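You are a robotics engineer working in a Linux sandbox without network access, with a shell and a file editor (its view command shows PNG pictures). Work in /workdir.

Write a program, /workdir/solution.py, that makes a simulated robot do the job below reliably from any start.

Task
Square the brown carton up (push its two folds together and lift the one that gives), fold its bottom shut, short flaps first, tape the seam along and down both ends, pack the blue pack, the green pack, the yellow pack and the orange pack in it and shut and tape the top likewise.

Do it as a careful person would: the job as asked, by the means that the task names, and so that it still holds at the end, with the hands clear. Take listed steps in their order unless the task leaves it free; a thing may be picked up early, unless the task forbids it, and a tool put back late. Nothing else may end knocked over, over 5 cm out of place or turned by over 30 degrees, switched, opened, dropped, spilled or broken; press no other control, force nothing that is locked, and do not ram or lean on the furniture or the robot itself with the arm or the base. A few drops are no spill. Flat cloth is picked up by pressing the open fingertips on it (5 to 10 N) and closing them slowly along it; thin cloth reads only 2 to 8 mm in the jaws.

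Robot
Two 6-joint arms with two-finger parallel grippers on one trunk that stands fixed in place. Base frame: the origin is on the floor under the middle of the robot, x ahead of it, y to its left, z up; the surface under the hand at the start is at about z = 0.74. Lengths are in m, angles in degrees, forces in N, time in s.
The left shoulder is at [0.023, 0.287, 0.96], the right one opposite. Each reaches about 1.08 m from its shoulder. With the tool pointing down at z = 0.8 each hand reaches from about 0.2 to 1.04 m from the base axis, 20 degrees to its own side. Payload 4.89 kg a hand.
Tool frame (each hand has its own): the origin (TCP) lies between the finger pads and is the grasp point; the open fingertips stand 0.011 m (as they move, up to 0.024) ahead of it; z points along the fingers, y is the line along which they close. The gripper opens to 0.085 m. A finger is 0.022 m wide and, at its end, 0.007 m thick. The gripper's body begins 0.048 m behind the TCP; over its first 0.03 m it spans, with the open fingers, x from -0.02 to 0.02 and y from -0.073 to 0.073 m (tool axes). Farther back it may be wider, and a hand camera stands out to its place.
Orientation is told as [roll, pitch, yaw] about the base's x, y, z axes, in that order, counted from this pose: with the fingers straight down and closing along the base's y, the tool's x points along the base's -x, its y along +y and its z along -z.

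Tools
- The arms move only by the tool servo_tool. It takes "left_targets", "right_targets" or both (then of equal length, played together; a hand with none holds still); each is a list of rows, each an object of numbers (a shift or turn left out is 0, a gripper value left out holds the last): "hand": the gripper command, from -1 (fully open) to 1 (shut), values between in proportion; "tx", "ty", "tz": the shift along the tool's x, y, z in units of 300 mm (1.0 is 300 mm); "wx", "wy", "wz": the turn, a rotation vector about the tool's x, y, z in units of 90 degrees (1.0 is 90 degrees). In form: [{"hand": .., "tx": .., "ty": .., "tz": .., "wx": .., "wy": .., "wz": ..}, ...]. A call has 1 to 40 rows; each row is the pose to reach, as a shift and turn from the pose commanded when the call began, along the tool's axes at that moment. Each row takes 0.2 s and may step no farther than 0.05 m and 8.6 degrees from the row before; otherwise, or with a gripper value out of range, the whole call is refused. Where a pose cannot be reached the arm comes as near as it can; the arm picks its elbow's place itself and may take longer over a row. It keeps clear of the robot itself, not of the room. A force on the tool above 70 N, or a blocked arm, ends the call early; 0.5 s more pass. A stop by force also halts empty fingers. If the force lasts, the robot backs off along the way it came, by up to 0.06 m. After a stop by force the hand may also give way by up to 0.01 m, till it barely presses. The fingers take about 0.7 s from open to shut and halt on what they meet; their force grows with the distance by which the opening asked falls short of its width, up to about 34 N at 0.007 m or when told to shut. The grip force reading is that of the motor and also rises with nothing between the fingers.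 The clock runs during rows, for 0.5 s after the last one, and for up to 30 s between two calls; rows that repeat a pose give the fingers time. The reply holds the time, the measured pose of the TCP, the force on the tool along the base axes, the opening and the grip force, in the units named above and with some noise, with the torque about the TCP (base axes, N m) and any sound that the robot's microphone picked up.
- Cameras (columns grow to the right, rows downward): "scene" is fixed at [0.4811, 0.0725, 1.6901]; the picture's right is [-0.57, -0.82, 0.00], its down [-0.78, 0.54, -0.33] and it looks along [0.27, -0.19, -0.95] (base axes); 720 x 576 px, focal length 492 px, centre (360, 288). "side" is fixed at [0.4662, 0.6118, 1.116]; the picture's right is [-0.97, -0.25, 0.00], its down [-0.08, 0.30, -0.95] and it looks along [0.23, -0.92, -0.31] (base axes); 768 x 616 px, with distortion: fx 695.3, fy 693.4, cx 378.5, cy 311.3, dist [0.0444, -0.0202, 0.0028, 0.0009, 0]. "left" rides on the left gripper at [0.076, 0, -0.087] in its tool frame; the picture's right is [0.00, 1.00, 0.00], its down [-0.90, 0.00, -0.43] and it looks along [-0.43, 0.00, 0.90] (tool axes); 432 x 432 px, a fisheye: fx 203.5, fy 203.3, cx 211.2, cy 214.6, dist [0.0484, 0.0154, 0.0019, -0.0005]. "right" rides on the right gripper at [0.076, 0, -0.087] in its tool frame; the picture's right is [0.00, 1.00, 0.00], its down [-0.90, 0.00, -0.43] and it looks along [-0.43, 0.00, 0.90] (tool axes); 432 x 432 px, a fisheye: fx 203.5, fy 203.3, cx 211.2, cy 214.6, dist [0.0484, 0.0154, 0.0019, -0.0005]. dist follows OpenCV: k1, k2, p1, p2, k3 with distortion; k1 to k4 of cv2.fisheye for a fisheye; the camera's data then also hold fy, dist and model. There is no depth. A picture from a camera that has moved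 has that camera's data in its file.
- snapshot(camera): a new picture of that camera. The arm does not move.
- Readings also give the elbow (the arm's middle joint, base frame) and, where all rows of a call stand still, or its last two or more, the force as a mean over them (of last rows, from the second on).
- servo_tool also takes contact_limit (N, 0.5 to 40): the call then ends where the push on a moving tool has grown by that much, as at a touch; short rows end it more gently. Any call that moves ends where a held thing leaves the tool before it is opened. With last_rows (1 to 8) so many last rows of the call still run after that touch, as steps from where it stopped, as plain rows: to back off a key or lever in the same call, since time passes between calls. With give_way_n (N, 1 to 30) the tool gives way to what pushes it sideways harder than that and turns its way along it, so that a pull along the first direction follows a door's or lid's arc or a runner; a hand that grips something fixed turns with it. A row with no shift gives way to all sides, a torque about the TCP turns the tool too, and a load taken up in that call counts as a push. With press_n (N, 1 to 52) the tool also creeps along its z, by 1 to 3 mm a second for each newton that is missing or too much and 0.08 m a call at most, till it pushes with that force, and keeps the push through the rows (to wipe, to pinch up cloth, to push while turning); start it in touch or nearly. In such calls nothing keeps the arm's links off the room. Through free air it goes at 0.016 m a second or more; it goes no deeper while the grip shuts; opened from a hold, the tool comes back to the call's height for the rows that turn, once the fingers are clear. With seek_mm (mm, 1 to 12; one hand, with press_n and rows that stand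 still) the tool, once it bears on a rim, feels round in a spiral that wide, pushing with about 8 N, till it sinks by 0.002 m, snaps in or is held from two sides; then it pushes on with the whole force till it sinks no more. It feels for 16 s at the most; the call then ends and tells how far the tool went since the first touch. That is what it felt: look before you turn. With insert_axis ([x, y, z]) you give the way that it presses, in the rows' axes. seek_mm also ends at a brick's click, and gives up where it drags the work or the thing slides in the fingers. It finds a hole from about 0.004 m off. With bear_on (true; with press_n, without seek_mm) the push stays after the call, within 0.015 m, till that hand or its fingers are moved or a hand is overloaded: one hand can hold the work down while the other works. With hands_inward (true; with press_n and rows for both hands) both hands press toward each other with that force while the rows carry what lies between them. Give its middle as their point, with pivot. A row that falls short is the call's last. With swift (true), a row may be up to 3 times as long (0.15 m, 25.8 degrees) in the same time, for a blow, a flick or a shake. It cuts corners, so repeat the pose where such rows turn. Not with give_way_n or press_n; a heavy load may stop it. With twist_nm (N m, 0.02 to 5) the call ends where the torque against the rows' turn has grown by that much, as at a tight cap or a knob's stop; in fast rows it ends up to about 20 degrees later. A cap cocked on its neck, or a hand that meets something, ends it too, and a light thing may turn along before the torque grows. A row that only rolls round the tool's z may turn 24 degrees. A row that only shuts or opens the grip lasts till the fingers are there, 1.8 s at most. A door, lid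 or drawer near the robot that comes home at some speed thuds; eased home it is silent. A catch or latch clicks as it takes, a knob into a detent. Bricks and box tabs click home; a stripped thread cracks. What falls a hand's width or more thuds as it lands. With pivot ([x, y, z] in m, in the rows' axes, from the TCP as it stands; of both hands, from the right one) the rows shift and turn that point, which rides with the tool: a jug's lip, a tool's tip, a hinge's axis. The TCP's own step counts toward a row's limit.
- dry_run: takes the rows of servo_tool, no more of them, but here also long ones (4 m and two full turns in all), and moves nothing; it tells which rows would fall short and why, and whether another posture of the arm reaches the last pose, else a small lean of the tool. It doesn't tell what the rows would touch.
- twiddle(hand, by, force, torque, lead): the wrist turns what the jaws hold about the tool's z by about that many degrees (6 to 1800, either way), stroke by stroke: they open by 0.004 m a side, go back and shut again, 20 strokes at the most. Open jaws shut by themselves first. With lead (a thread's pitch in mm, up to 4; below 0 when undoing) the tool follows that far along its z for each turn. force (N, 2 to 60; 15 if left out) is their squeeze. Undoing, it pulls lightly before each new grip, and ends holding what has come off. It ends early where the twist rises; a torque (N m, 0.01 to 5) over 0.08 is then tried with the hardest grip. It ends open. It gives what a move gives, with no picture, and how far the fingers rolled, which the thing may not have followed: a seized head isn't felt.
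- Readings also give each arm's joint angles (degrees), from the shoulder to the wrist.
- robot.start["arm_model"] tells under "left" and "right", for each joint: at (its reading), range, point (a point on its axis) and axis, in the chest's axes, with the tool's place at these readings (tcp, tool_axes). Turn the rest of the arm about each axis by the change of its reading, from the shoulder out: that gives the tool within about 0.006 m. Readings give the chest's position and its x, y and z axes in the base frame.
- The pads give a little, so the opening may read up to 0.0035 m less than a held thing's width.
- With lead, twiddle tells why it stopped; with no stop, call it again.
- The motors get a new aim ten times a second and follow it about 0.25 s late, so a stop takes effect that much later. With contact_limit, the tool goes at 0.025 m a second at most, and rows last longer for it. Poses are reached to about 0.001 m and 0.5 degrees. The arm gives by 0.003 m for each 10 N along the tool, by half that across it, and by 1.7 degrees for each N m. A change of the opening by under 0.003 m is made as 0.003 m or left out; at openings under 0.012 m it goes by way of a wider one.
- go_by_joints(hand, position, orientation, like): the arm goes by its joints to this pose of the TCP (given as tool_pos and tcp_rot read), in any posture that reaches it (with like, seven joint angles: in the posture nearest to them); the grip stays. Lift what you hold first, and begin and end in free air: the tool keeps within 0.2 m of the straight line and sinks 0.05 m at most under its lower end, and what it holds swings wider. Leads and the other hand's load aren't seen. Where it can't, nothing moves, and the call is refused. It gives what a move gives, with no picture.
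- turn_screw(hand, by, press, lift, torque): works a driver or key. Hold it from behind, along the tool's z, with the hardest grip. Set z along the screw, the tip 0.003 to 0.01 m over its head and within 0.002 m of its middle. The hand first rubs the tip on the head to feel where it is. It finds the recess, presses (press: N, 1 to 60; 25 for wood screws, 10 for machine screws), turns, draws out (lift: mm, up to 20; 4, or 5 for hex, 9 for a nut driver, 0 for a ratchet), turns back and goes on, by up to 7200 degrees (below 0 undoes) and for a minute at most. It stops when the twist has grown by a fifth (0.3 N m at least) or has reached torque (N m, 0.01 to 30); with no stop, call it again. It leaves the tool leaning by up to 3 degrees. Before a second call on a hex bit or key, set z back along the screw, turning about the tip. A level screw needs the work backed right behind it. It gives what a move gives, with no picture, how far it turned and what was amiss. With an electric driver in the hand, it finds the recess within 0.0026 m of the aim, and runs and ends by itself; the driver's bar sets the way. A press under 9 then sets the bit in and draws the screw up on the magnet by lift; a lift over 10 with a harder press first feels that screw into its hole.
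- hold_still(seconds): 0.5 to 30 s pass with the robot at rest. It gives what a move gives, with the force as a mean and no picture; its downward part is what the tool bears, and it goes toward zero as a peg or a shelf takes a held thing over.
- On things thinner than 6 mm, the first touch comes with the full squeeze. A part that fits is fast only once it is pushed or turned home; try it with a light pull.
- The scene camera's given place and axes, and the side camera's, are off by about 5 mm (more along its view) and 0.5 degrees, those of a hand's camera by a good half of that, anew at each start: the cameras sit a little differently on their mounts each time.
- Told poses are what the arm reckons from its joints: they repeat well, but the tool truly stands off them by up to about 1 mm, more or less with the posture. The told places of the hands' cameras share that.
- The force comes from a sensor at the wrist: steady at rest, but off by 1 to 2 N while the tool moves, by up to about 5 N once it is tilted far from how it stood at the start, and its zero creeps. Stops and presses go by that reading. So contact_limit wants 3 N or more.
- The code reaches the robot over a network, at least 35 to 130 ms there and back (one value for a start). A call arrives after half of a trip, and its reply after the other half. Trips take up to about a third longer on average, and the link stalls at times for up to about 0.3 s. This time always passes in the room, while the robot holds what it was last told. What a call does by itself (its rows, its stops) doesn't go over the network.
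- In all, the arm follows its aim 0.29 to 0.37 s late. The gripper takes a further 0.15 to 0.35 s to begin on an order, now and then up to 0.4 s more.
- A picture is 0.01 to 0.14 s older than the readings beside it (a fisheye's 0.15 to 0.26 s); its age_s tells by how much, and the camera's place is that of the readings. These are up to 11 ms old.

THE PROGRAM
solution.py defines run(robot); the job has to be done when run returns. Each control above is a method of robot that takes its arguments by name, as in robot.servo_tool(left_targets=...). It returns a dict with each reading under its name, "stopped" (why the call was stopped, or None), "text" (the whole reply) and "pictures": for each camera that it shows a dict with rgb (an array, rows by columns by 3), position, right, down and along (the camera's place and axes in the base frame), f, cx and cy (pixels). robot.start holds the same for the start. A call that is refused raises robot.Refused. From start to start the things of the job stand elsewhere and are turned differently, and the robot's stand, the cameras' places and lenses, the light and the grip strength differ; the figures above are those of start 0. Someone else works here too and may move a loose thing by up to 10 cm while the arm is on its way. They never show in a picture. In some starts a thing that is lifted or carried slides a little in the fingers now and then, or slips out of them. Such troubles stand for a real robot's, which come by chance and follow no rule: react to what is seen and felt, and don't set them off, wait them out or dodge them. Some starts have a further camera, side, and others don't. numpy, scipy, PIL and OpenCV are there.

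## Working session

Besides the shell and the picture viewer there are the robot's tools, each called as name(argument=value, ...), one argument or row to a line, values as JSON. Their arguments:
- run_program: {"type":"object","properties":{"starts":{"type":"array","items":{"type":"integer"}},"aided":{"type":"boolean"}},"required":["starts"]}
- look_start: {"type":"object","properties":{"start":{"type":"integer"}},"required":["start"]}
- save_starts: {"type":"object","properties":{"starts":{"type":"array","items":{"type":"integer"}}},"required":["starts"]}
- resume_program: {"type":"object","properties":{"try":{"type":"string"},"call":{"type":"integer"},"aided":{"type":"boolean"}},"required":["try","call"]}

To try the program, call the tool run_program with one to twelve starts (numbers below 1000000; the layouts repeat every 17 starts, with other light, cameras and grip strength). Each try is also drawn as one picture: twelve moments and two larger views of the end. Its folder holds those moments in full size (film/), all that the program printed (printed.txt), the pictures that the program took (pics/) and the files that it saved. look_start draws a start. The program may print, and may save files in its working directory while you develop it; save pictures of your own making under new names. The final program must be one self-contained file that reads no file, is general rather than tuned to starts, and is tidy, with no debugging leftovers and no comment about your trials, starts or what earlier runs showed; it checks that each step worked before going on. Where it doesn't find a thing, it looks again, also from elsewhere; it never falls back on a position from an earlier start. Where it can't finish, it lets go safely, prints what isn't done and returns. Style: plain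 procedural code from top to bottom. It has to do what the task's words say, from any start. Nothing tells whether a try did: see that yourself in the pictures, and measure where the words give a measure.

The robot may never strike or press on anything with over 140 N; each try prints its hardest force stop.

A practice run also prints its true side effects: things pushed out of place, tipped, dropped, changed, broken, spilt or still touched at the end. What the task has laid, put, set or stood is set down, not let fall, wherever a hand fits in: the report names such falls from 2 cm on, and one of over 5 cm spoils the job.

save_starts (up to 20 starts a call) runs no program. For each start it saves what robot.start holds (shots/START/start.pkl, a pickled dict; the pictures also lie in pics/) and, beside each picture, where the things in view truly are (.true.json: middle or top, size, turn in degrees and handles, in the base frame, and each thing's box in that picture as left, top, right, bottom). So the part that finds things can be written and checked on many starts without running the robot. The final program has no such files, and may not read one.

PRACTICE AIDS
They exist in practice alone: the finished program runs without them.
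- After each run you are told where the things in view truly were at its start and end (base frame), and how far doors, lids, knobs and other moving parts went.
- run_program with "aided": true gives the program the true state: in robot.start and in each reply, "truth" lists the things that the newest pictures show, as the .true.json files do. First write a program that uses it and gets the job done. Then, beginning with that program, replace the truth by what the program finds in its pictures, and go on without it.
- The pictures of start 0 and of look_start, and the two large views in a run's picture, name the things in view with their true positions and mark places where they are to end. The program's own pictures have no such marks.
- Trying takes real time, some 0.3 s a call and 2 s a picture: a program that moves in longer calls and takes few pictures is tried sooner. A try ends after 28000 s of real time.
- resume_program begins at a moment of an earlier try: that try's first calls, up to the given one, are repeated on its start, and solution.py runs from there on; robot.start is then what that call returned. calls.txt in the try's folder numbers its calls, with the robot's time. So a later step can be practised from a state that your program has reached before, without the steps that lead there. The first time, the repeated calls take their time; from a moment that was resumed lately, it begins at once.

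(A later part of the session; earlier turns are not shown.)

View /workdir/runs/043_start16/film.png

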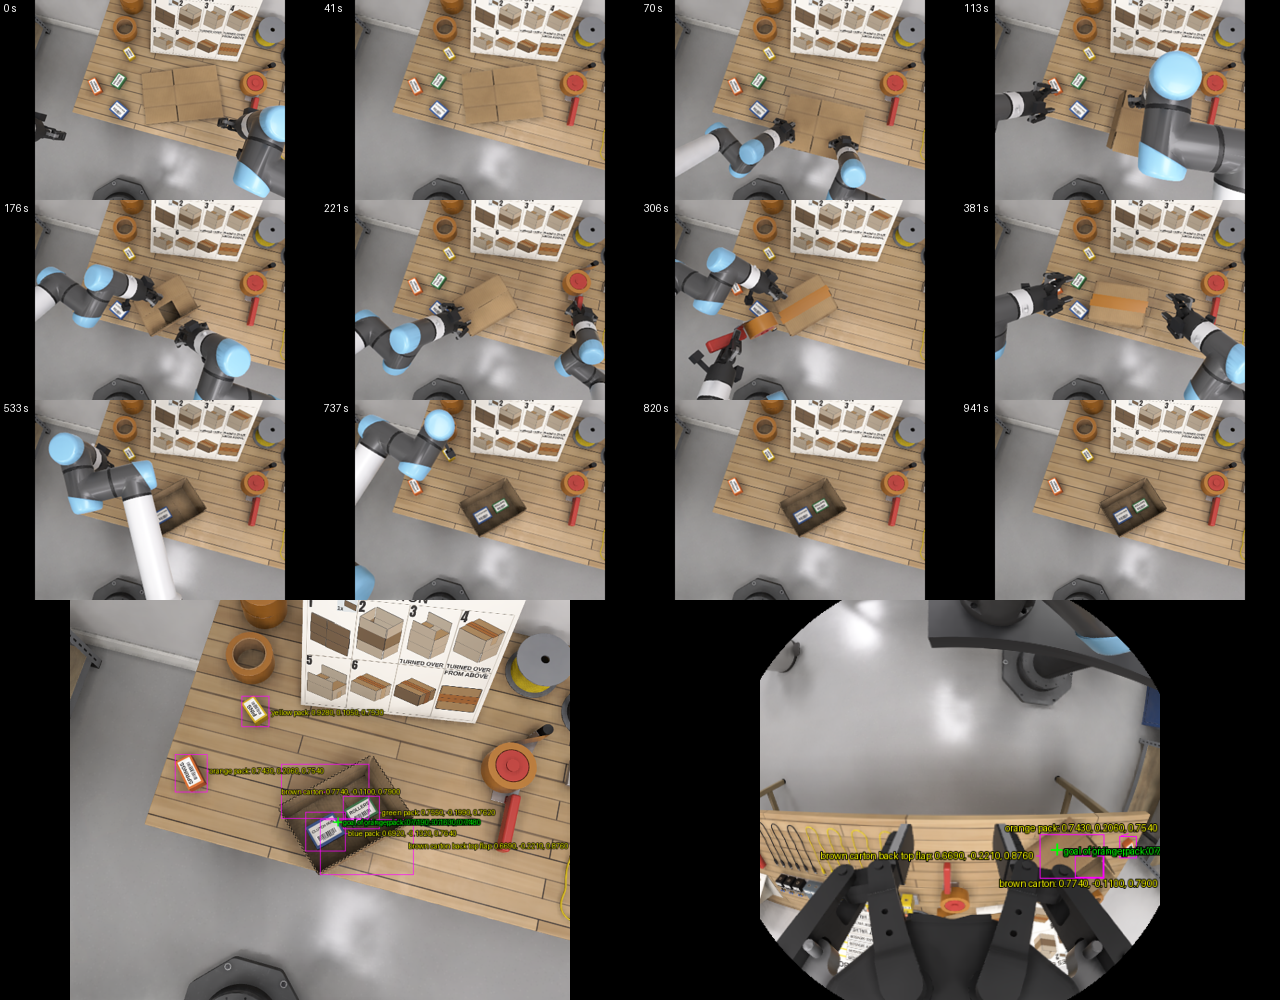

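```bash
cd /workdir && wc -l src/*.py && cat src/1_base.py src/2_look.py
```

```text
  351 src/1_base.py
  154 src/2_look.py
  242 src/3_see.py
  305 src/4_carton.py
  128 src/5_tape.py
  161 src/6_packs.py
   60 src/7_run.py
 1401 total
"""Erects a carton, tapes its bottom, packs it and tapes its top, with two arms.

Lengths are in metres, angles in degrees, forces in newtons. A pose is a 4 x 4 matrix in the base frame.
"""
import cv2
import numpy as np
from scipy import ndimage, optimize
from scipy.spatial.transform import Rotation

UP = np.array([0.0, 0.0, 1.0])
BENCH = 0.74
HANDS = ("left", "right")

# The carton. Its frame has the origin in the middle of the walls, x along the seam and z up.
BOARD = 0.0035
HALF_LENGTH, HALF_WIDTH, HALF_HEIGHT = 0.1068, 0.0768, 0.048  # to the middle of the board
SHORT_HINGE = 0.0435
FLAP = 0.076
FLAT_LENGTH, FLAT_THICKNESS = 0.36, 0.012
SLOT = -0.03  # where the upper flaps of the flat carton meet
TUBE_SLANT = 0.014  # how far the top of the opened carton springs back from over its middle
CENTRE_HEIGHT = {"flat": 0.0, "tube": 0.0785, "standing": 0.124, "bottom up": 0.124,
                 "on its side": 0.0785, "upright": 0.0515, "closed": 0.0515}
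SEAM = np.array([[-0.1, 0, HALF_HEIGHT + BOARD / 2], [0.1, 0, HALF_HEIGHT + BOARD / 2]])
OPEN_CARTON = np.array([0.112, 0.082, 0.125])  # half sizes, with the flaps standing
WORK_HEADING = -45.0  # with the seam on this diagonal, the two arms keep clear of each other

# Length, width and height of the packs.
PACKS = {"blue": (0.072, 0.056, 0.034), "green": (0.066, 0.045, 0.030),
         "yellow": (0.060, 0.036, 0.026), "orange": (0.075, 0.040, 0.028)}
LABEL = 0.8  # the share of a pack's length and width that the label on its top takes

# The tape gun. Its frame has x from the handle to the roller, y toward the roll and z up as it lies.
GUN_HEIGHT = 0.029
HUB, HUB_RADIUS, ROLL_RADIUS = np.array([0.035, 0.010, 0.0]), 0.036, 0.0525
ROLLER, ROLLER_RADIUS = np.array([0.142, -0.051, 0.0]), 0.0115
HANDLE_END, HANDLE_SIZE, HANDLE_ROUNDING = np.array([-0.1535, -0.016, 0.0]), np.array([0.1275, 0.0207, 0.032]), 0.0055
GUN_GRIP, GUN_LEAN = np.array([-0.062, -0.016, 0.0]), 45.0  # at this lean the handle's end rests on the gripper

# The hands.
OPEN, SHUT = 0.085, 0.0
FINGER_WIDTH, FINGER_THICKNESS = 0.022, 0.007
HAND_CAMERA, CAMERA_TILT = np.array([0.076, 0.0, -0.087]), 25.4
JOINTS = [0, 1, 3, 4, 5, 6]
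PARKED = {"left": [0.40, 0.45, 1.10], "right": [0.40, -0.50, 1.10]}

# Balls (x, y, z, radius in the tool frame) that cover the camera, the knuckles, the plug and the wrist.
HAND_BALLS = np.array([[0.074, 0, -0.09, 0.025], [0, 0.048, -0.055, 0.022], [0, -0.048, -0.055, 0.022],
                       [-0.04, 0, -0.11, 0.022], [0, 0, -0.17, 0.045]])

# Tints: log(red / green) and log(green / blue), less those of the carton's board.
TINTS = [("grey", -0.22, -0.33), ("wood", -0.02, -0.03), ("tape", 0.2, 0.4), ("red", 0.66, -0.23),
         ("arm", -0.59, -0.48), ("blue", -0.42, -0.65), ("green", -0.62, 0.05), ("orange", 0.4, 0.24),
         ("orange", 0.17, 0.02), ("yellow", -0.06, 0.52), ("yellow", -0.09, 0.22)]

# The middles of the twelve edges of a block that spans from -1 to 1.
BLOCK_EDGES = np.array([np.roll([0, a, b], axis) for axis in range(3) for a in (-1, 1) for b in (-1, 1)])

link = {"robot": None, "reply": None, "aim": {}, "idle": {}, "heard": "", "board": {}}
world = {"edge": 0.0, "carton": None, "state": "flat", "folds lifted": False, "short flaps in": False,
         "gun": None, "gun home": None, "handle as taken": None, "packs": {}, "packed": {}, "held": None}


class Trouble(Exception):
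    """A step has not worked."""


# ---------------------------------------------------------------- geometry

def unit(v):
    v = np.asarray(v, float)
    return v / np.linalg.norm(v)


def toward(heading):
    return np.array([np.cos(np.radians(heading)), np.sin(np.radians(heading)), 0.0])


def blend(first, second, angle):
    """The direction that leans from first toward second by the angle."""
    return first * np.cos(np.radians(angle)) + second * np.sin(np.radians(angle))


def turn(axis, angle):
    return Rotation.from_rotvec(unit(axis) * np.radians(angle)).as_matrix()


def pose(position, rotation):
    result = np.eye(4)
    result[:3, :3], result[:3, 3] = rotation, position
    return result


def level_pose(x, y, heading, height=0.0):
    return pose([x, y, BENCH + height], turn(UP, heading))


def heading_of(frame):
    return np.degrees(np.arctan2(frame[1, 0], frame[0, 0]))


def place(frame, points):
    """Points of the frame, in the base frame."""
    return np.asarray(points, float) @ frame[:3, :3].T + frame[:3, 3]


def shifted(frame, by):
    return pose(frame[:3, 3] + by, frame[:3, :3])


def gap_between(first, second):
    """Distance and angle from one pose to another."""
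    angle = Rotation.from_matrix(first[:3, :3].T @ second[:3, :3]).magnitude()
    return np.linalg.norm(first[:3, 3] - second[:3, 3]), np.degrees(angle)


def between(first, second, share):
    swing = Rotation.from_matrix(first[:3, :3].T @ second[:3, :3]).as_rotvec()
    return pose(first[:3, 3] * (1 - share) + second[:3, 3] * share,
                first[:3, :3] @ Rotation.from_rotvec(swing * share).as_matrix())


def clearance(block, half_sizes, balls):
    """The smallest gap between a block and some balls (x, y, z, radius)."""
    balls = np.reshape(balls, (-1, 4))
    beyond = abs(place(np.linalg.inv(block), balls[:, :3])) - half_sizes
    return (np.linalg.norm(np.maximum(beyond, 0), axis=1) - balls[:, 3]).min(initial=1.0)


def tool_axes(fingers, camera_side):
    z = unit(fingers)
    x = unit(camera_side - z * np.dot(camera_side, z))
    return np.column_stack([x, np.cross(z, x), z])


def tool_with(tool_point, at, axes):
    """The tool pose with these axes that has one of its own points at a given place."""
    return pose(at - axes @ np.asarray(tool_point, float), axes)


def fingertips(opening):
    """How far the fingertips stand ahead of the TCP."""
    return np.sqrt(0.055 ** 2 - (opening / 2 - 0.007) ** 2) - 0.031


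def touching(point, normal, axes, opening, finger=0):
    """The tool pose that has one fingertip (finger = +1 or -1 along y) or both (0) on a plane."""
    half = FINGER_THICKNESS / 2 if finger else opening / 2 + FINGER_THICKNESS
    clear = FINGER_WIDTH / 2 * abs(normal @ axes[:, 0]) + half * abs(normal @ axes[:, 1])
    tip = [0, finger * (opening + FINGER_THICKNESS) / 2, fingertips(opening)]
    return tool_with(tip, point + normal * clear, axes)


# ---------------------------------------------------------------- arms

def reading(hand, name):
    return np.asarray(link["reply"][f"{hand}_{name}"], float)


def tool_pose(hand):
    rotation = Rotation.from_euler("xyz", reading(hand, "tcp_rot"), degrees=True).as_matrix()
    return pose(reading(hand, "tool_pos"), rotation @ np.diag([-1.0, 1.0, -1.0]))


def arm_chain(hand, angles):
    """The tool pose at these joint angles, with each joint's axis and a point on it."""
    start = link["robot"].start
    model = start["arm_model"][hand]
    frame = pose(start["chest position"], np.transpose(start["chest axes"]))
    axes, points = [], []
    for joint, angle in zip(JOINTS, angles):
        axis, point = unit(model["axis"][joint]), np.array(model["point"][joint])
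        axes.append(frame[:3, :3] @ axis)
        points.append(place(frame, point))
        rotation = turn(axis, angle - model["at"][joint])
        frame = frame @ pose(point - rotation @ point, rotation)
    tool = pose(model["tcp"], tool_axes(model["tool_axes"][2], model["tool_axes"][0]))
    return frame @ tool, np.array(axes), np.array(points)


def shoulder(hand):
    start = link["robot"].start
    return np.add(start["chest position"], start["arm_model"][hand]["point"][0])


def posture(hand, target):
    """Joint angles for a tool pose, elbow up, or None if the arm would be near a limit or the bench."""
    offset = target[:3, 3] - shoulder(hand)
    angles = np.array([-np.degrees(np.arctan2(offset[1], offset[0])), 25.0, 85.0, 110.0, 90.0, 0.0])
    for _ in range(40):
        tool, axes, points = arm_chain(hand, angles)
        z = tool[:3, 2]
        error = np.r_[target[:3, 3] - tool[:3, 3], 0.3 * np.cross(z, target[:3, 2])]
        if np.linalg.norm(error) < 3e-4:
            break
        slope = np.hstack([np.cross(axes, tool[:3, 3] - points), 0.3 * (axes - np.outer(axes @ z, z))])[:5]
        step = np.degrees(np.linalg.solve(slope @ slope.T + 1e-5 * np.eye(5), slope @ error))
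        angles[:5] += step * min(1.0, 15 / abs(step).max())
        angles[2] = max(angles[2], 5.0)
    else:
        return None
    angles[5] = np.degrees(np.arctan2(np.cross(tool[:3, 0], target[:3, 0]) @ axes[5], tool[:3, 0] @ target[:3, 0]))
    wrists = [[*point, 0.052] for point in (1.4 * points[3] - 0.4 * points[4], points[3], points[4])]
    if clearance(level_pose(world["edge"] + 1, 0, 0, -1), np.array([1, 9, 1]), wrists) < 0:
        return None
    low, high = np.array(link["robot"].start["arm_model"][hand]["range"])[JOINTS].T
    return angles if np.all((angles > low + [4, 4, 14, 4, 4, 4]) & (angles < high - 4)) else None


def reaches(hand, *targets):
    """Whether the arm can go through these poses, one after the other."""
    before = None
    for target in targets:
        angles = posture(hand, target)
        if angles is None or (before is not None and abs(angles - before).max() > 120):
            return False
        before = angles
    return True


def least_lean(hand, path_for, leans):
    """The first of the leans with which the arm reaches a whole path."""
    return next((lean for lean in leans if reaches(hand, *path_for(lean))), leans[-1])


def servo(**arguments):
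    try:
        link["reply"] = link["robot"].servo_tool(**arguments)
    except link["robot"].Refused as refusal:
        raise Trouble(f"a move was refused: {refusal}") from refusal
    link["heard"] += " ".join(line for line in link["reply"]["text"].splitlines() if line.startswith("heard"))
    return link["reply"]


def servo_row(start, target):
    step = np.linalg.inv(start) @ target
    values = np.r_[step[:3, 3] / 0.3, Rotation.from_matrix(step[:3, :3]).as_rotvec() / (np.pi / 2)]
    return dict(zip(("tx", "ty", "tz", "wx", "wy", "wz"), values.tolist()))


def subdivide(paths, step, swing):
    """Splits the legs of the hands' paths into rows of at most this length and angle."""
    rows = {hand: [] for hand in paths}
    here = {hand: link["aim"][hand] for hand in paths}
    for leg in range(max(len(path) for path in paths.values())):
        there = {hand: path[min(leg, len(path) - 1)] for hand, path in paths.items()}
        longest = np.max([gap_between(here[hand], there[hand]) for hand in paths], axis=0)
        count = max(1, int(np.ceil(max(longest[0] / step, longest[1] / swing) - 1e-6)))
        for hand in paths:
            rows[hand] += [between(here[hand], there[hand], (k + 1) / count) for k in range(count)]
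        here = there
    return rows


def move(step=0.04, swing=7.5, touch=None, **paths):
    """Moves each named hand through a pose or a list of poses. With touch (N), tells whether one ended the move."""
    paths = {hand: path if isinstance(path, list) else [path] for hand, path in paths.items()}
    options = {"contact_limit": touch} if touch else {}
    for _ in range(12):
        rows = subdivide(paths, step, swing)
        targets = {f"{hand}_targets": [servo_row(link["aim"][hand], row) for row in rows[hand][:40]] for hand in rows}
        reply = servo(**targets, **options)
        why = reply["stopped"] or ("a pose is out of reach" if "out of reach" in reply["text"] else "")
        link["aim"].update({hand: tool_pose(hand) for hand in HANDS} if why else {hand: rows[hand][:40][-1] for hand in rows})
        done = 40
        if "as much as was asked" in why:
            return True
        if "left the tool" in why:
            misses = np.sum([[gap_between(row, link["aim"][hand]) @ np.array([1, 0.003]) for row in rows[hand][:40]]
                             for hand in rows], axis=0)
            done = int(np.argmin(misses))
        elif why:
            raise Trouble(why)
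        paths = {hand: rows[hand][done:] for hand in rows if rows[hand][done:]}
        if not paths:
            return False
    raise Trouble("a move is stopped again and again")


def grip(**openings):
    servo(**{f"{hand}_targets": [{"hand": float(np.clip(1 - 2 * opening / OPEN, -1, 1))}] * 2
                          for hand, opening in openings.items()})


def raised(hand, target, height):
    """The pose lifted to this height, and drawn toward the shoulder as far as the arm needs."""
    target = shifted(target, UP * max(0.0, height - target[2, 3]))
    inward = unit((shoulder(hand) - target[:3, 3]) * [1, 1, 0])
    for distance in np.arange(0, 0.3, 0.015):
        if reaches(hand, shifted(target, inward * distance)):
            return shifted(target, inward * distance)
    return target


def travel(**targets):
    """Moves through free air by the joints, so that the wrist rolls the way round that its range allows."""
    starts, ends = {}, {}
    for hand, target in targets.items():
        link["aim"][hand] = tool_pose(hand)
        starts[hand], ends[hand] = reading(hand, "joint angles")[JOINTS], posture(hand, target)
        if ends[hand] is None:
            raise Trouble("a pose is out of reach")
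    legs = 1 + int(max(abs(ends[hand] - starts[hand]).max() for hand in targets) / 7)
    move(step=0.048, swing=8.4, **{
        hand: [arm_chain(hand, starts[hand] + (ends[hand] - starts[hand]) * k / legs)[0] for k in range(1, legs)]
        + [target] for hand, target in targets.items()})


def come_down(height, **targets):
    """Travels at this height to above the targets, and goes down to them."""
    travel(**{hand: raised(hand, target, height) for hand, target in targets.items()})
    move(step=0.03, **targets)


def rise(height, *hands):
    move(step=0.03, **{hand: [shifted(link["aim"][hand], UP * 0.01), raised(hand, link["aim"][hand], height)]
                       for hand in hands})


def park(*hands):
    targets = {hand: pose(PARKED[hand], tool_axes(-UP, toward(180))) for hand in hands}
    targets = {hand: target for hand, target in targets.items() if gap_between(tool_pose(hand), target)[0] > 0.01}
    if targets:
        travel(**targets)


def tare(*hands):
    for hand in hands:
        link["idle"][hand] = reading(hand, "wrist_force")


def push_on(hand, direction):
    """How hard the hand is pushed in this direction, since it was tared."""
    return (reading(hand, "wrist_force") - link["idle"][hand]) @ direction


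def bear(hand, force, normal=UP, give=0.0004, deepest=0.016):
    """Steps against a surface until the hand presses on it with this force; returns how far it went."""
    depth = 0.0
    for _ in range(10):
        missing = force - push_on(hand, normal)
        if abs(missing) < 0.12 * force or (missing > 0 and depth >= deepest):
            break
        step = np.clip(missing * give, -0.004, 0.004)
        depth += step
        move(**{hand: shifted(link["aim"][hand], -normal * step)})
    if push_on(hand, normal) < force / 2:
        raise Trouble(f"the {hand} hand finds nothing to press on")
    return depth


# ---------------------------------------------------------------- cameras

def sample(picture, image, points):
    """The values of an image of this picture's size where the points appear; NaN outside it."""
    axes = np.transpose([picture["right"], picture["down"], picture["along"]])
    x, y, z = ((np.reshape(points, (-1, 3)) - picture["position"]) @ axes).T
    off = np.hypot(x, y) + 1e-9
    if picture.get("model") == "fisheye":
        angle = np.arctan2(off, z)
        scale = angle * np.polyval([*picture["dist"][::-1], 1], angle ** 2) / off
    else:
        scale = 1 / np.maximum(z, 1e-3)
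    pixels = [picture["cy"] + picture.get("fy", picture["f"]) * y * scale, picture["cx"] + picture["f"] * x * scale]
    return ndimage.map_coordinates(image, pixels, order=1, cval=np.nan).reshape(np.shape(points)[:-1])


def rays(picture, pixels):
    """The directions in which the camera sees these pixels (column, row)."""
    lens = np.array([[picture["f"], 0, picture["cx"]], [0, picture.get("fy", picture["f"]), picture["cy"]], [0, 0, 1]])
    pixels = np.reshape(pixels, (-1, 1, 2)).astype(float)
    if picture.get("model") == "fisheye":
        flat = cv2.fisheye.undistortPoints(pixels, lens, np.array(picture["dist"], float))
    else:
        flat = cv2.undistortPoints(pixels, lens, None)
    return flat[:, 0] @ np.array([picture["right"], picture["down"]]) + picture["along"]


def at_height(picture, pixels, height):
    """The points at this height over the bench that appear at these pixels."""
    directions, eye = rays(picture, pixels), np.asarray(picture["position"])
    return eye + directions * (BENCH + height - eye[2]) / np.minimum(directions[:, 2:], -1e-3)


def grid(*ranges):
    return np.stack(np.meshgrid(*ranges, indexing="ij"), axis=-1)


def with_tints(picture, camera):
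    """Adds each pixel's light, whiteness, warmth and nearest tint. A camera's first picture must show the bench."""
    logs = np.log(cv2.GaussianBlur(picture["rgb"].astype(np.float32), (0, 0), 0.6) + 4)
    tint, light = logs[..., :2] - logs[..., 1:], logs.max(axis=2)
    if camera not in link["board"]:
        points = grid(np.arange(0.62, 0.95, 0.01), np.arange(-0.52, 0.0, 0.01), [BENCH]).reshape(-1, 3)
        seen = np.column_stack([sample(picture, cv2.blur(layer, (5, 5)), points) for layer in (*cv2.split(tint), light)])
        lit = seen[seen[:, 2] > np.nanpercentile(seen[:, 2], 80) - 0.5, :2]
        warmest = lit[np.argsort(lit.sum(axis=1))][int(0.7 * len(lit)):int(0.9 * len(lit))]
        link["board"][camera] = np.median(warmest, axis=0)
    tint -= link["board"][camera]
    nearest = np.argmin([np.linalg.norm(tint - np.float32(known), axis=2) for _, *known in TINTS], axis=0)
    dark = light < np.log(20)
    return {**picture, "light": light, "white": logs.min(axis=2), "warmth": np.where(dark, -0.3, tint.sum(axis=2)),
            "tint": np.where(dark, 0, nearest)}


def coloured(picture, *names):
    return np.float32([name in names for name, *_ in TINTS])[picture["tint"]]


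def snapshot(camera):
    return with_tints(link["robot"].snapshot(camera=camera)["pictures"][camera], camera)


def look_at(hand, point, distance, aside=0.0):
    """A picture of a point by the hand's camera, from as nearly above it as the arm reaches."""
    outward = turn(UP, aside) @ unit((point - shoulder(hand)) * [1, 1, 0])
    for lean in range(0, 70, 10):
        target = tool_with(HAND_CAMERA + distance * np.array([-0.1, 0, 1]), point,
                           tool_axes(blend(-UP, outward, lean), -outward))
        if reaches(hand, target):
            break
    shift, angle = gap_between(link["aim"][hand], target)
    if shift > 0.03 or angle > 12:
        travel(**{hand: target})
    return snapshot(hand)


def search(what, hand, point, distance, find):
    """Looks at the point, then from elsewhere, till find gives a frame; then looks again from above that."""
    for offset in ((0, 0, 0), (0, 0.12, 0.05), None, (0, -0.12, 0.05), (-0.12, 0, 0.05), (0.06, 0, 0.08)):
        if offset is None:
            park(hand)
        frame = find(snapshot("scene") if offset is None else look_at(hand, point + offset, distance))
        if frame is not None and (offset != (0, 0, 0) or np.linalg.norm((frame[:3, 3] - point)[:2]) > 0.05):
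            closer = find(look_at(hand, frame[:3, 3], distance))
            frame = frame if closer is None else closer
        if frame is not None:
            return frame
    raise Trouble(f"the {what} is not to be seen")


# ---------------------------------------------------------------- outlines

def outline_scores(picture, layers, block, places, width, rate):
    """For each place (x, y, heading) of a block, the mean rating of the layers' steps across its outline.

    A block is a matrix whose columns lead from its middle to three of its faces, and the height of that middle.
    """
    eye = np.asarray(picture["position"])
    spans = Rotation.from_rotvec(np.radians(places[:, 2:]) * UP).as_matrix() @ block[0]
    centres = np.column_stack([places[:, :2], np.full(len(places), BENCH + block[1])])
    eye_in_block = np.linalg.solve(spans, (eye - centres)[..., None])[..., 0]
    which, edge = np.nonzero((eye_in_block[:, None] * BLOCK_EDGES > 1).sum(axis=2) == 1)
    outward, halves = (np.einsum("nij,nj->ni", spans[which], part[edge]) for part in (BLOCK_EDGES, BLOCK_EDGES == 0))
    sight = centres[which] + outward - eye
    normals = np.cross(halves, sight / np.linalg.norm(sight, axis=1, keepdims=True))
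    lengths = np.linalg.norm(normals, axis=1) + 1e-9
    normals *= (np.sign((normals * outward).sum(axis=1)) * width / lengths)[:, None]
    points = (eye + sight)[:, None] + halves[:, None] * np.linspace(-0.9, 0.9, 9 if len(places) > 3000 else 36)[:, None]
    steps = np.array([sample(picture, layer, points - normals[:, None]) - sample(picture, layer, points + normals[:, None])
                      for layer in layers])
    ratings = rate(np.nan_to_num(steps))
    return np.bincount(which, ratings * lengths, len(places)) / (np.bincount(which, lengths, len(places)) + 1e-9)


def mean_step(steps):
    return np.clip(steps, -1, 1).mean(axis=(0, 2))


def sharpness(steps):
    """Rates a step of either sign that runs along each third of an edge."""
    thirds = steps.reshape(*steps.shape[:2], 3, -1).mean(axis=3)
    return np.log1p(np.linalg.norm(thirds, axis=0) / 0.05).mean(axis=1)


def fit_block(picture, layers, block, guess, reach, swing, widths, rate=mean_step):
    """Searches round the guess, coarse to fine, for the level pose in which a block's outline fits; with its score."""
    steps = np.array([1, 1, np.degrees(1 / np.linalg.norm(block[0][:2].sum(axis=1)))]) * widths[0]
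    counts = np.ceil(np.array([reach, reach, swing]) / steps)
    places = [*guess[:2, 3], heading_of(guess)] + grid(*[np.arange(-n, n + 1) for n in counts]).reshape(-1, 3) * steps
    pixel = np.linalg.norm([*guess[:2, 3], BENCH + block[1] + block[0][2, 2]] - np.asarray(picture["position"])) / picture["f"]
    for width in np.maximum(widths, 1.2 * pixel):
        blurred = [cv2.GaussianBlur(layer.astype(np.float32), (0, 0), 0.4 * width / pixel) for layer in layers]
        scores = outline_scores(picture, blurred, block, places, width, rate)
        scores -= 0.04 * np.linalg.norm(places[:, :2] - guess[:2, 3], axis=1) / reach
        best = places[np.argsort(-scores)[:20]]
        steps /= 2
        places = (best[:, None] + grid(*[(-1, 0, 1)] * 3).reshape(-1, 3) * steps).reshape(-1, 3)
        places = np.unique(places.round(6), axis=0)
    return scores.max(), level_pose(*best[0], block[1])


def patches(mask, least):
    """The convex outlines (pixels) of the mask's patches with at least this many pixels."""
    mask = cv2.morphologyEx(mask.astype(np.uint8), cv2.MORPH_CLOSE, np.ones((3, 3), np.uint8))
    hulls = [cv2.convexHull(line) for line in cv2.findContours(mask, cv2.RETR_EXTERNAL, cv2.CHAIN_APPROX_NONE)[0]]
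    return [hull for hull in hulls if cv2.contourArea(hull) >= least]


def centre_and_area(picture, hull, height):
    moments = cv2.moments(at_height(picture, hull, height)[:, None, :2].astype(np.float32) * 1000)
    area = max(moments["m00"], 1e-9)
    return np.array([moments["m10"] / area / 1000, moments["m01"] / area / 1000, BENCH + height]), area / 1e6
```

```bash
cd /workdir && cat src/3_see.py
```

```text
# ---------------------------------------------------------------- finding the carton

def find_edge(picture):
    """The x of the bench's front edge, where the wood begins; or None."""
    xs = np.arange(0.35, 0.85, 0.002)
    warmth = sample(picture, picture["warmth"], grid(xs, np.arange(-0.8, 0.1, 0.01), [BENCH]))
    rises = ((warmth[6:] > -0.28) & (warmth[:-6] <= -0.28)).mean(axis=(1, 2))
    return xs[3:-3][rises > 0.8 * rises.max()].max() - 0.004 if rises.max() > 0.2 else None


def carton_block(state):
    """The block that the carton fills in this state; of an open carton, only the rim."""
    length, width, tall = HALF_LENGTH, HALF_WIDTH + BOARD / 2, HALF_HEIGHT + FLAP
    if state in ("standing", "upright"):
        return np.diag([length - 0.001, width, 0.0001]), CENTRE_HEIGHT[state] + tall
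    half = {"flat": (FLAT_LENGTH / 2 - 0.001, tall, FLAT_THICKNESS / 2), "tube": (length, tall, width),
            "bottom up": (length, width, tall - FLAP / 2), "on its side": (length, tall - FLAP / 2, width),
            "closed": (length, width, HALF_HEIGHT + BOARD)}[state]
    spans = np.diag(half)
    spans[0, 2] = TUBE_SLANT * (state == "tube")
    return spans, half[2]


def find_carton(picture, state, guess, reach, swing):
    """The score and the frame of the carton: its board is a little warmer than the wood, and its inside is dark."""
    block, middle = carton_block(state), pose([0, -FLAP / 2 * (state == "on its side"), 0], np.eye(3))
    if state in ("standing", "upright"):
        layer = -picture["light"] / 0.4
    else:
        layer = np.clip((picture["warmth"] + 0.09) / 0.07, 0, 1)
    score, rough = fit_block(picture, [layer], block, guess @ middle, reach, swing, [0.014, 0.012, 0.012, 0.012])
    frame = fit_block(picture, [3 * picture["warmth"], picture["light"]], block, rough, 0.006, 1.5,
                      [0.003] * 3, sharpness)[1]
    frame[2, 3] = BENCH + CENTRE_HEIGHT[state]
    return score, frame @ np.linalg.inv(middle)


def slots_shown(picture, flat):
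    """How much shows of the two dark slots between the flat carton's upper flaps."""
    vs = np.linspace(HALF_HEIGHT + 0.01, HALF_HEIGHT + FLAP - 0.01, 10)
    points = grid(SLOT + np.linspace(-0.016, 0.016, 33), np.r_[-vs, vs], [FLAT_THICKNESS])
    light = sample(picture, picture["light"], place(flat, points))
    return np.mean(np.median(light, axis=0) - light[6:-6].min(axis=0) > 0.2)


def tape_shown(picture, box, start, end):
    """How much of the line between two points of the carton is taped."""
    points = np.linspace(start, end, 20)[:, None] + np.outer([-0.05, 0.05, -0.01, 0.01], [0, 1, 0])
    warmth = sample(picture, picture["warmth"], place(box, points))
    return np.mean(warmth[:, 2:].min(axis=1) - warmth[:, :2].max(axis=1) > 0.2)


def see_carton(*states, reach=0.11, swing=30):
    """The carton's frame. Notes in which of the states it is; the first is the one expected."""
    def find(picture):
        fits = []
        for state in states:
            score, frame = find_carton(picture, state, world["carton"], reach, swing)
            if score < 0.35 or (state == "flat" and not world["folds lifted"] and slots_shown(picture, frame) < 0.6):
                continue
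            if state == "bottom up":
                score += 0.5 * tape_shown(picture, frame, *SEAM) - 0.25
            fits.append((score + 0.05 * (state == states[0]), state, frame))
        if not fits:
            return None
        _, world["state"], world["carton"] = max(fits, key=lambda fit: fit[0])
        return world["carton"]

    middle = np.array([*world["carton"][:2, 3], BENCH + max(CENTRE_HEIGHT[state] for state in states)])
    return search("carton", "right", middle, 0.38, find)


def check_tape(box):
    """Looks from each end for the tape down that end and along the seam."""
    for hand, end in (("right", SEAM[1]), ("left", SEAM[0])):
        picture = look_at(hand, place(box, [2.4 * end[0], 0, 0]), 0.3, aside=50)
        corner = np.array([np.sign(end[0]) * (HALF_LENGTH + BOARD / 2), 0, HALF_HEIGHT])
        shown = tape_shown(picture, box, end * [0, 0, 1], end), tape_shown(picture, box, corner - UP * 0.008, corner - UP * 0.03)
        park(hand)
        if min(shown) < 0.7:
            raise Trouble("the tape is not along the seam and down both ends")


# ---------------------------------------------------------------- finding the tape gun

def find_gun(picture):
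    """The gun's frame from its red hub, ringed by tape, and its red handle; or None."""
    hulls = patches(coloured(picture, "red"), 60)
    arm = HANDLE_END + [HANDLE_SIZE[0] / 2, 0, 0] - HUB
    for hull in hulls:
        hub, area = centre_and_area(picture, hull, 2 * GUN_HEIGHT)
        ring = hub + np.array([toward(angle) for angle in range(0, 360, 10)]) * (HUB_RADIUS + ROLL_RADIUS) / 2
        taped = np.mean(sample(picture, coloured(picture, "tape", "orange"), ring) > 0.5)
        if not 0.7 < area / (np.pi * HUB_RADIUS ** 2) < 1.25 or taped < 0.6:
            continue
        for other in hulls:
            handle, area = centre_and_area(picture, other, GUN_HEIGHT + 0.005)
            offset = (handle - hub)[:2]
            if abs(np.linalg.norm(offset) - np.linalg.norm(arm)) < 0.015 and 0.8 < area / HANDLE_SIZE[:2].prod() < 2.2:
                heading = np.degrees(np.arctan2(offset[1], offset[0]) - np.arctan2(arm[1], arm[0]))
                return level_pose(*hub[:2], heading, GUN_HEIGHT) @ pose(-HUB, np.eye(3))
    return None


def see_gun():
    world["gun"] = search("tape gun", "right", world["gun"][:3, 3], 0.3, find_gun)
    return world["gun"]


def gun_hold():
    """The pose of the tool in the gun's frame, as the handle is taken."""
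    return tool_with([0, 0, 0.004], GUN_GRIP, tool_axes(blend(-UP, toward(0), GUN_LEAN), toward(180)))


def see_handle():
    """How the end of the held handle, close before the camera, is off its place: x, y, z (mm) and tilt."""
    picture, mount = snapshot("right"), gun_hold()[:3, :3]
    along = blend(mount[:, 2], -mount[:, 0], CAMERA_TILT)
    picture.update(right=mount[:, 1], down=np.cross(along, mount[:, 1]), along=along)
    hulls = patches(coloured(picture, "red"), 3000)
    if not hulls:
        raise Trouble("the tape gun's handle is not in the hand")
    outline = cv2.polylines(np.zeros(picture["light"].shape, np.uint8), [max(hulls, key=cv2.contourArea)], True, 1)
    pixels = np.argwhere(outline[2:-2, 2:-2])[::5, ::-1] + 2
    sights = place(gun_hold(), HAND_CAMERA) + rays(picture, pixels)[:, None] * np.arange(0.01, 0.09, 0.0005)[:, None]

    def misses(off):
        handle = pose(HANDLE_END + off[:3] / 1000, turn([0, 1, 0], off[3]))
        beyond = abs(place(np.linalg.inv(handle), sights) - HANDLE_SIZE * [0.5, 0, 0]) - HANDLE_SIZE / 2 + HANDLE_ROUNDING
        gaps = np.linalg.norm(np.maximum(beyond, 0), axis=2) + np.minimum(beyond.max(axis=2), 0) - HANDLE_ROUNDING
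        return gaps.min(axis=1) * 1000

    return optimize.least_squares(misses, np.zeros(4), loss="soft_l1", f_scale=0.2).x


def see_gun_hold():
    """The pose of the tool in the held gun's frame, and whether the gun has only swung between the pads."""
    along, _, across, tilt = see_handle() - world["handle as taken"] * [0, 1, 1, 1]
    swing = np.degrees(np.arctan2(across, 1000 * (GUN_GRIP[0] - HANDLE_END[0]) - along))
    firm = -4 < swing < 5.5 and abs(tilt - swing) < 7
    axes = turn([0, 1, 0], swing if firm else tilt)
    return np.linalg.inv(tool_with(HANDLE_END, HANDLE_END + np.array([along, 0, across]) / 1000, axes)) @ gun_hold(), firm


# ---------------------------------------------------------------- finding the packs

def in_work_area(point):
    """Whether a point is on the free front part of the bench, which is narrower behind the tape gun."""
    return 0 < point[0] - world["edge"] < (0.48 if point[1] > world["gun"][1, 3] + 0.2 else 0.3)


def in_carton(point):
    return clearance(world["carton"], np.array([HALF_LENGTH, HALF_WIDTH, 1]), [*point, 0]) == 0


def pile_at(point):
    """The height over the bench at which a pack comes to rest here."""
    if world["state"] != "upright" or not in_carton(point):
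        return 0.0
    return max([2 * BOARD] + [frame[2, 3] + size[2] / 2 - BENCH for frame, size in world["packed"].values()
                              if clearance(frame, np.array([size[0] / 2, size[1] / 2, 1]), [*point, 0.025]) < 0])


def filled(picture, hull):
    return cv2.fillConvexPoly(np.zeros(picture["light"].shape, np.float32), hull, 1)


def labels(picture, name):
    """The outlines of the white patches that have more of this pack's colour round them than of any other's."""
    grey = cv2.morphologyEx(coloured(picture, "grey").astype(np.uint8), cv2.MORPH_OPEN, np.ones((3, 3), np.uint8))
    count, parts, stats, _ = cv2.connectedComponentsWithStats(grey, connectivity=4)
    colours = {other: coloured(picture, other) for other in PACKS}
    for part in [part for part in range(1, count) if stats[part, cv2.CC_STAT_AREA] > 60]:
        white = picture["white"] * (parts == part)
        hull = cv2.convexHull(np.argwhere(white > white.max() - 0.25)[:, ::-1])
        inside = filled(picture, hull)
        ring = cv2.dilate(inside, np.ones((9, 9), np.uint8)) > inside
        counts = {other: colour[ring].sum() for other, colour in colours.items()}
        if counts[name] == max(counts.values()) > 0.06 * ring.sum() and grey[inside > 0].mean() > 0.85:
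            yield hull


def find_pack(picture, name):
    """The score, the frame and the size of a pack as it lies: by its label if that is up, else by its colour."""
    length, width, height = PACKS[name]
    colour = coloured(picture, name)
    shapes = [(hull, PACKS[name], [LABEL * length, LABEL * width, 0.0001]) for hull in labels(picture, name)]
    for hull in patches(colour, 60):
        if colour[filled(picture, hull) > 0].mean() > 0.8:
            shapes += [(hull, size, size) for size in (PACKS[name], (length, height, width), (width, height, length))]
    fits = [(0.0, None, None)]
    for hull, size, shown in shapes:
        floor = pile_at(centre_and_area(picture, hull, size[2])[0])
        block = np.diag(shown) / 2, floor + size[2] - shown[2] / 2
        centre, area = centre_and_area(picture, hull, block[1])
        from_above = unit(picture["position"] - centre)[2] > 0.6
        if from_above and in_work_area(centre) and 0.6 < area / (shown[0] * shown[1]) < 3.5:
            score, frame = fit_block(picture, [filled(picture, hull)], block, level_pose(*centre[:2], 0), 0.01, 90,
                                     [0.005] + [0.004] * 4)
            frame[2, 3] = BENCH + floor + size[2] / 2
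            fits.append((score, frame, size))
    return max(fits, key=lambda fit: fit[0])


def note_packs(picture, wanted):
    """Notes the packs that the picture shows well and that are not packed yet. Returns the wanted one's frame."""
    found = None
    for name in [name for name in PACKS if name not in world["packed"]]:
        score, frame, size = find_pack(picture, name)
        if score > (0.7 if name == wanted else 0.8):
            world["packs"][name] = frame, size
            found = frame if name == wanted else found
    return found


def see_pack(name):
    """The frame and the size of a pack, on the bench or in the carton."""
    point = world["packs"][name][0][:3, 3] if name in world["packs"] else np.array([world["edge"] + 0.17, 0.06, BENCH])
    hand = "left" if point[1] > -0.15 else "right"
    search(f"{name} pack", hand, point, 0.36, lambda picture: note_packs(picture, name))
    park(hand)
    return world["packs"][name]


def survey():
    """Finds the bench's edge, the flat carton, the tape gun and the packs."""
    for y in (-0.33, -0.45, -0.2):
        edge = find_edge(look_at("right", np.array([0.74, y, BENCH]), 0.42))
        if edge is not None:
            break
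    else:
        raise Trouble("the bench's edge is not to be seen")
    world.update(edge=edge, carton=level_pose(edge + 0.17, -0.27, -90))
    flat = see_carton("flat", reach=0.2, swing=60)
    world["gun"] = level_pose(edge + 0.2, flat[1, 3] - 0.3, 0, GUN_HEIGHT)
    see_gun()
    park("right")
    for name in PACKS:
        if name not in world["packs"]:
            see_pack(name)
```

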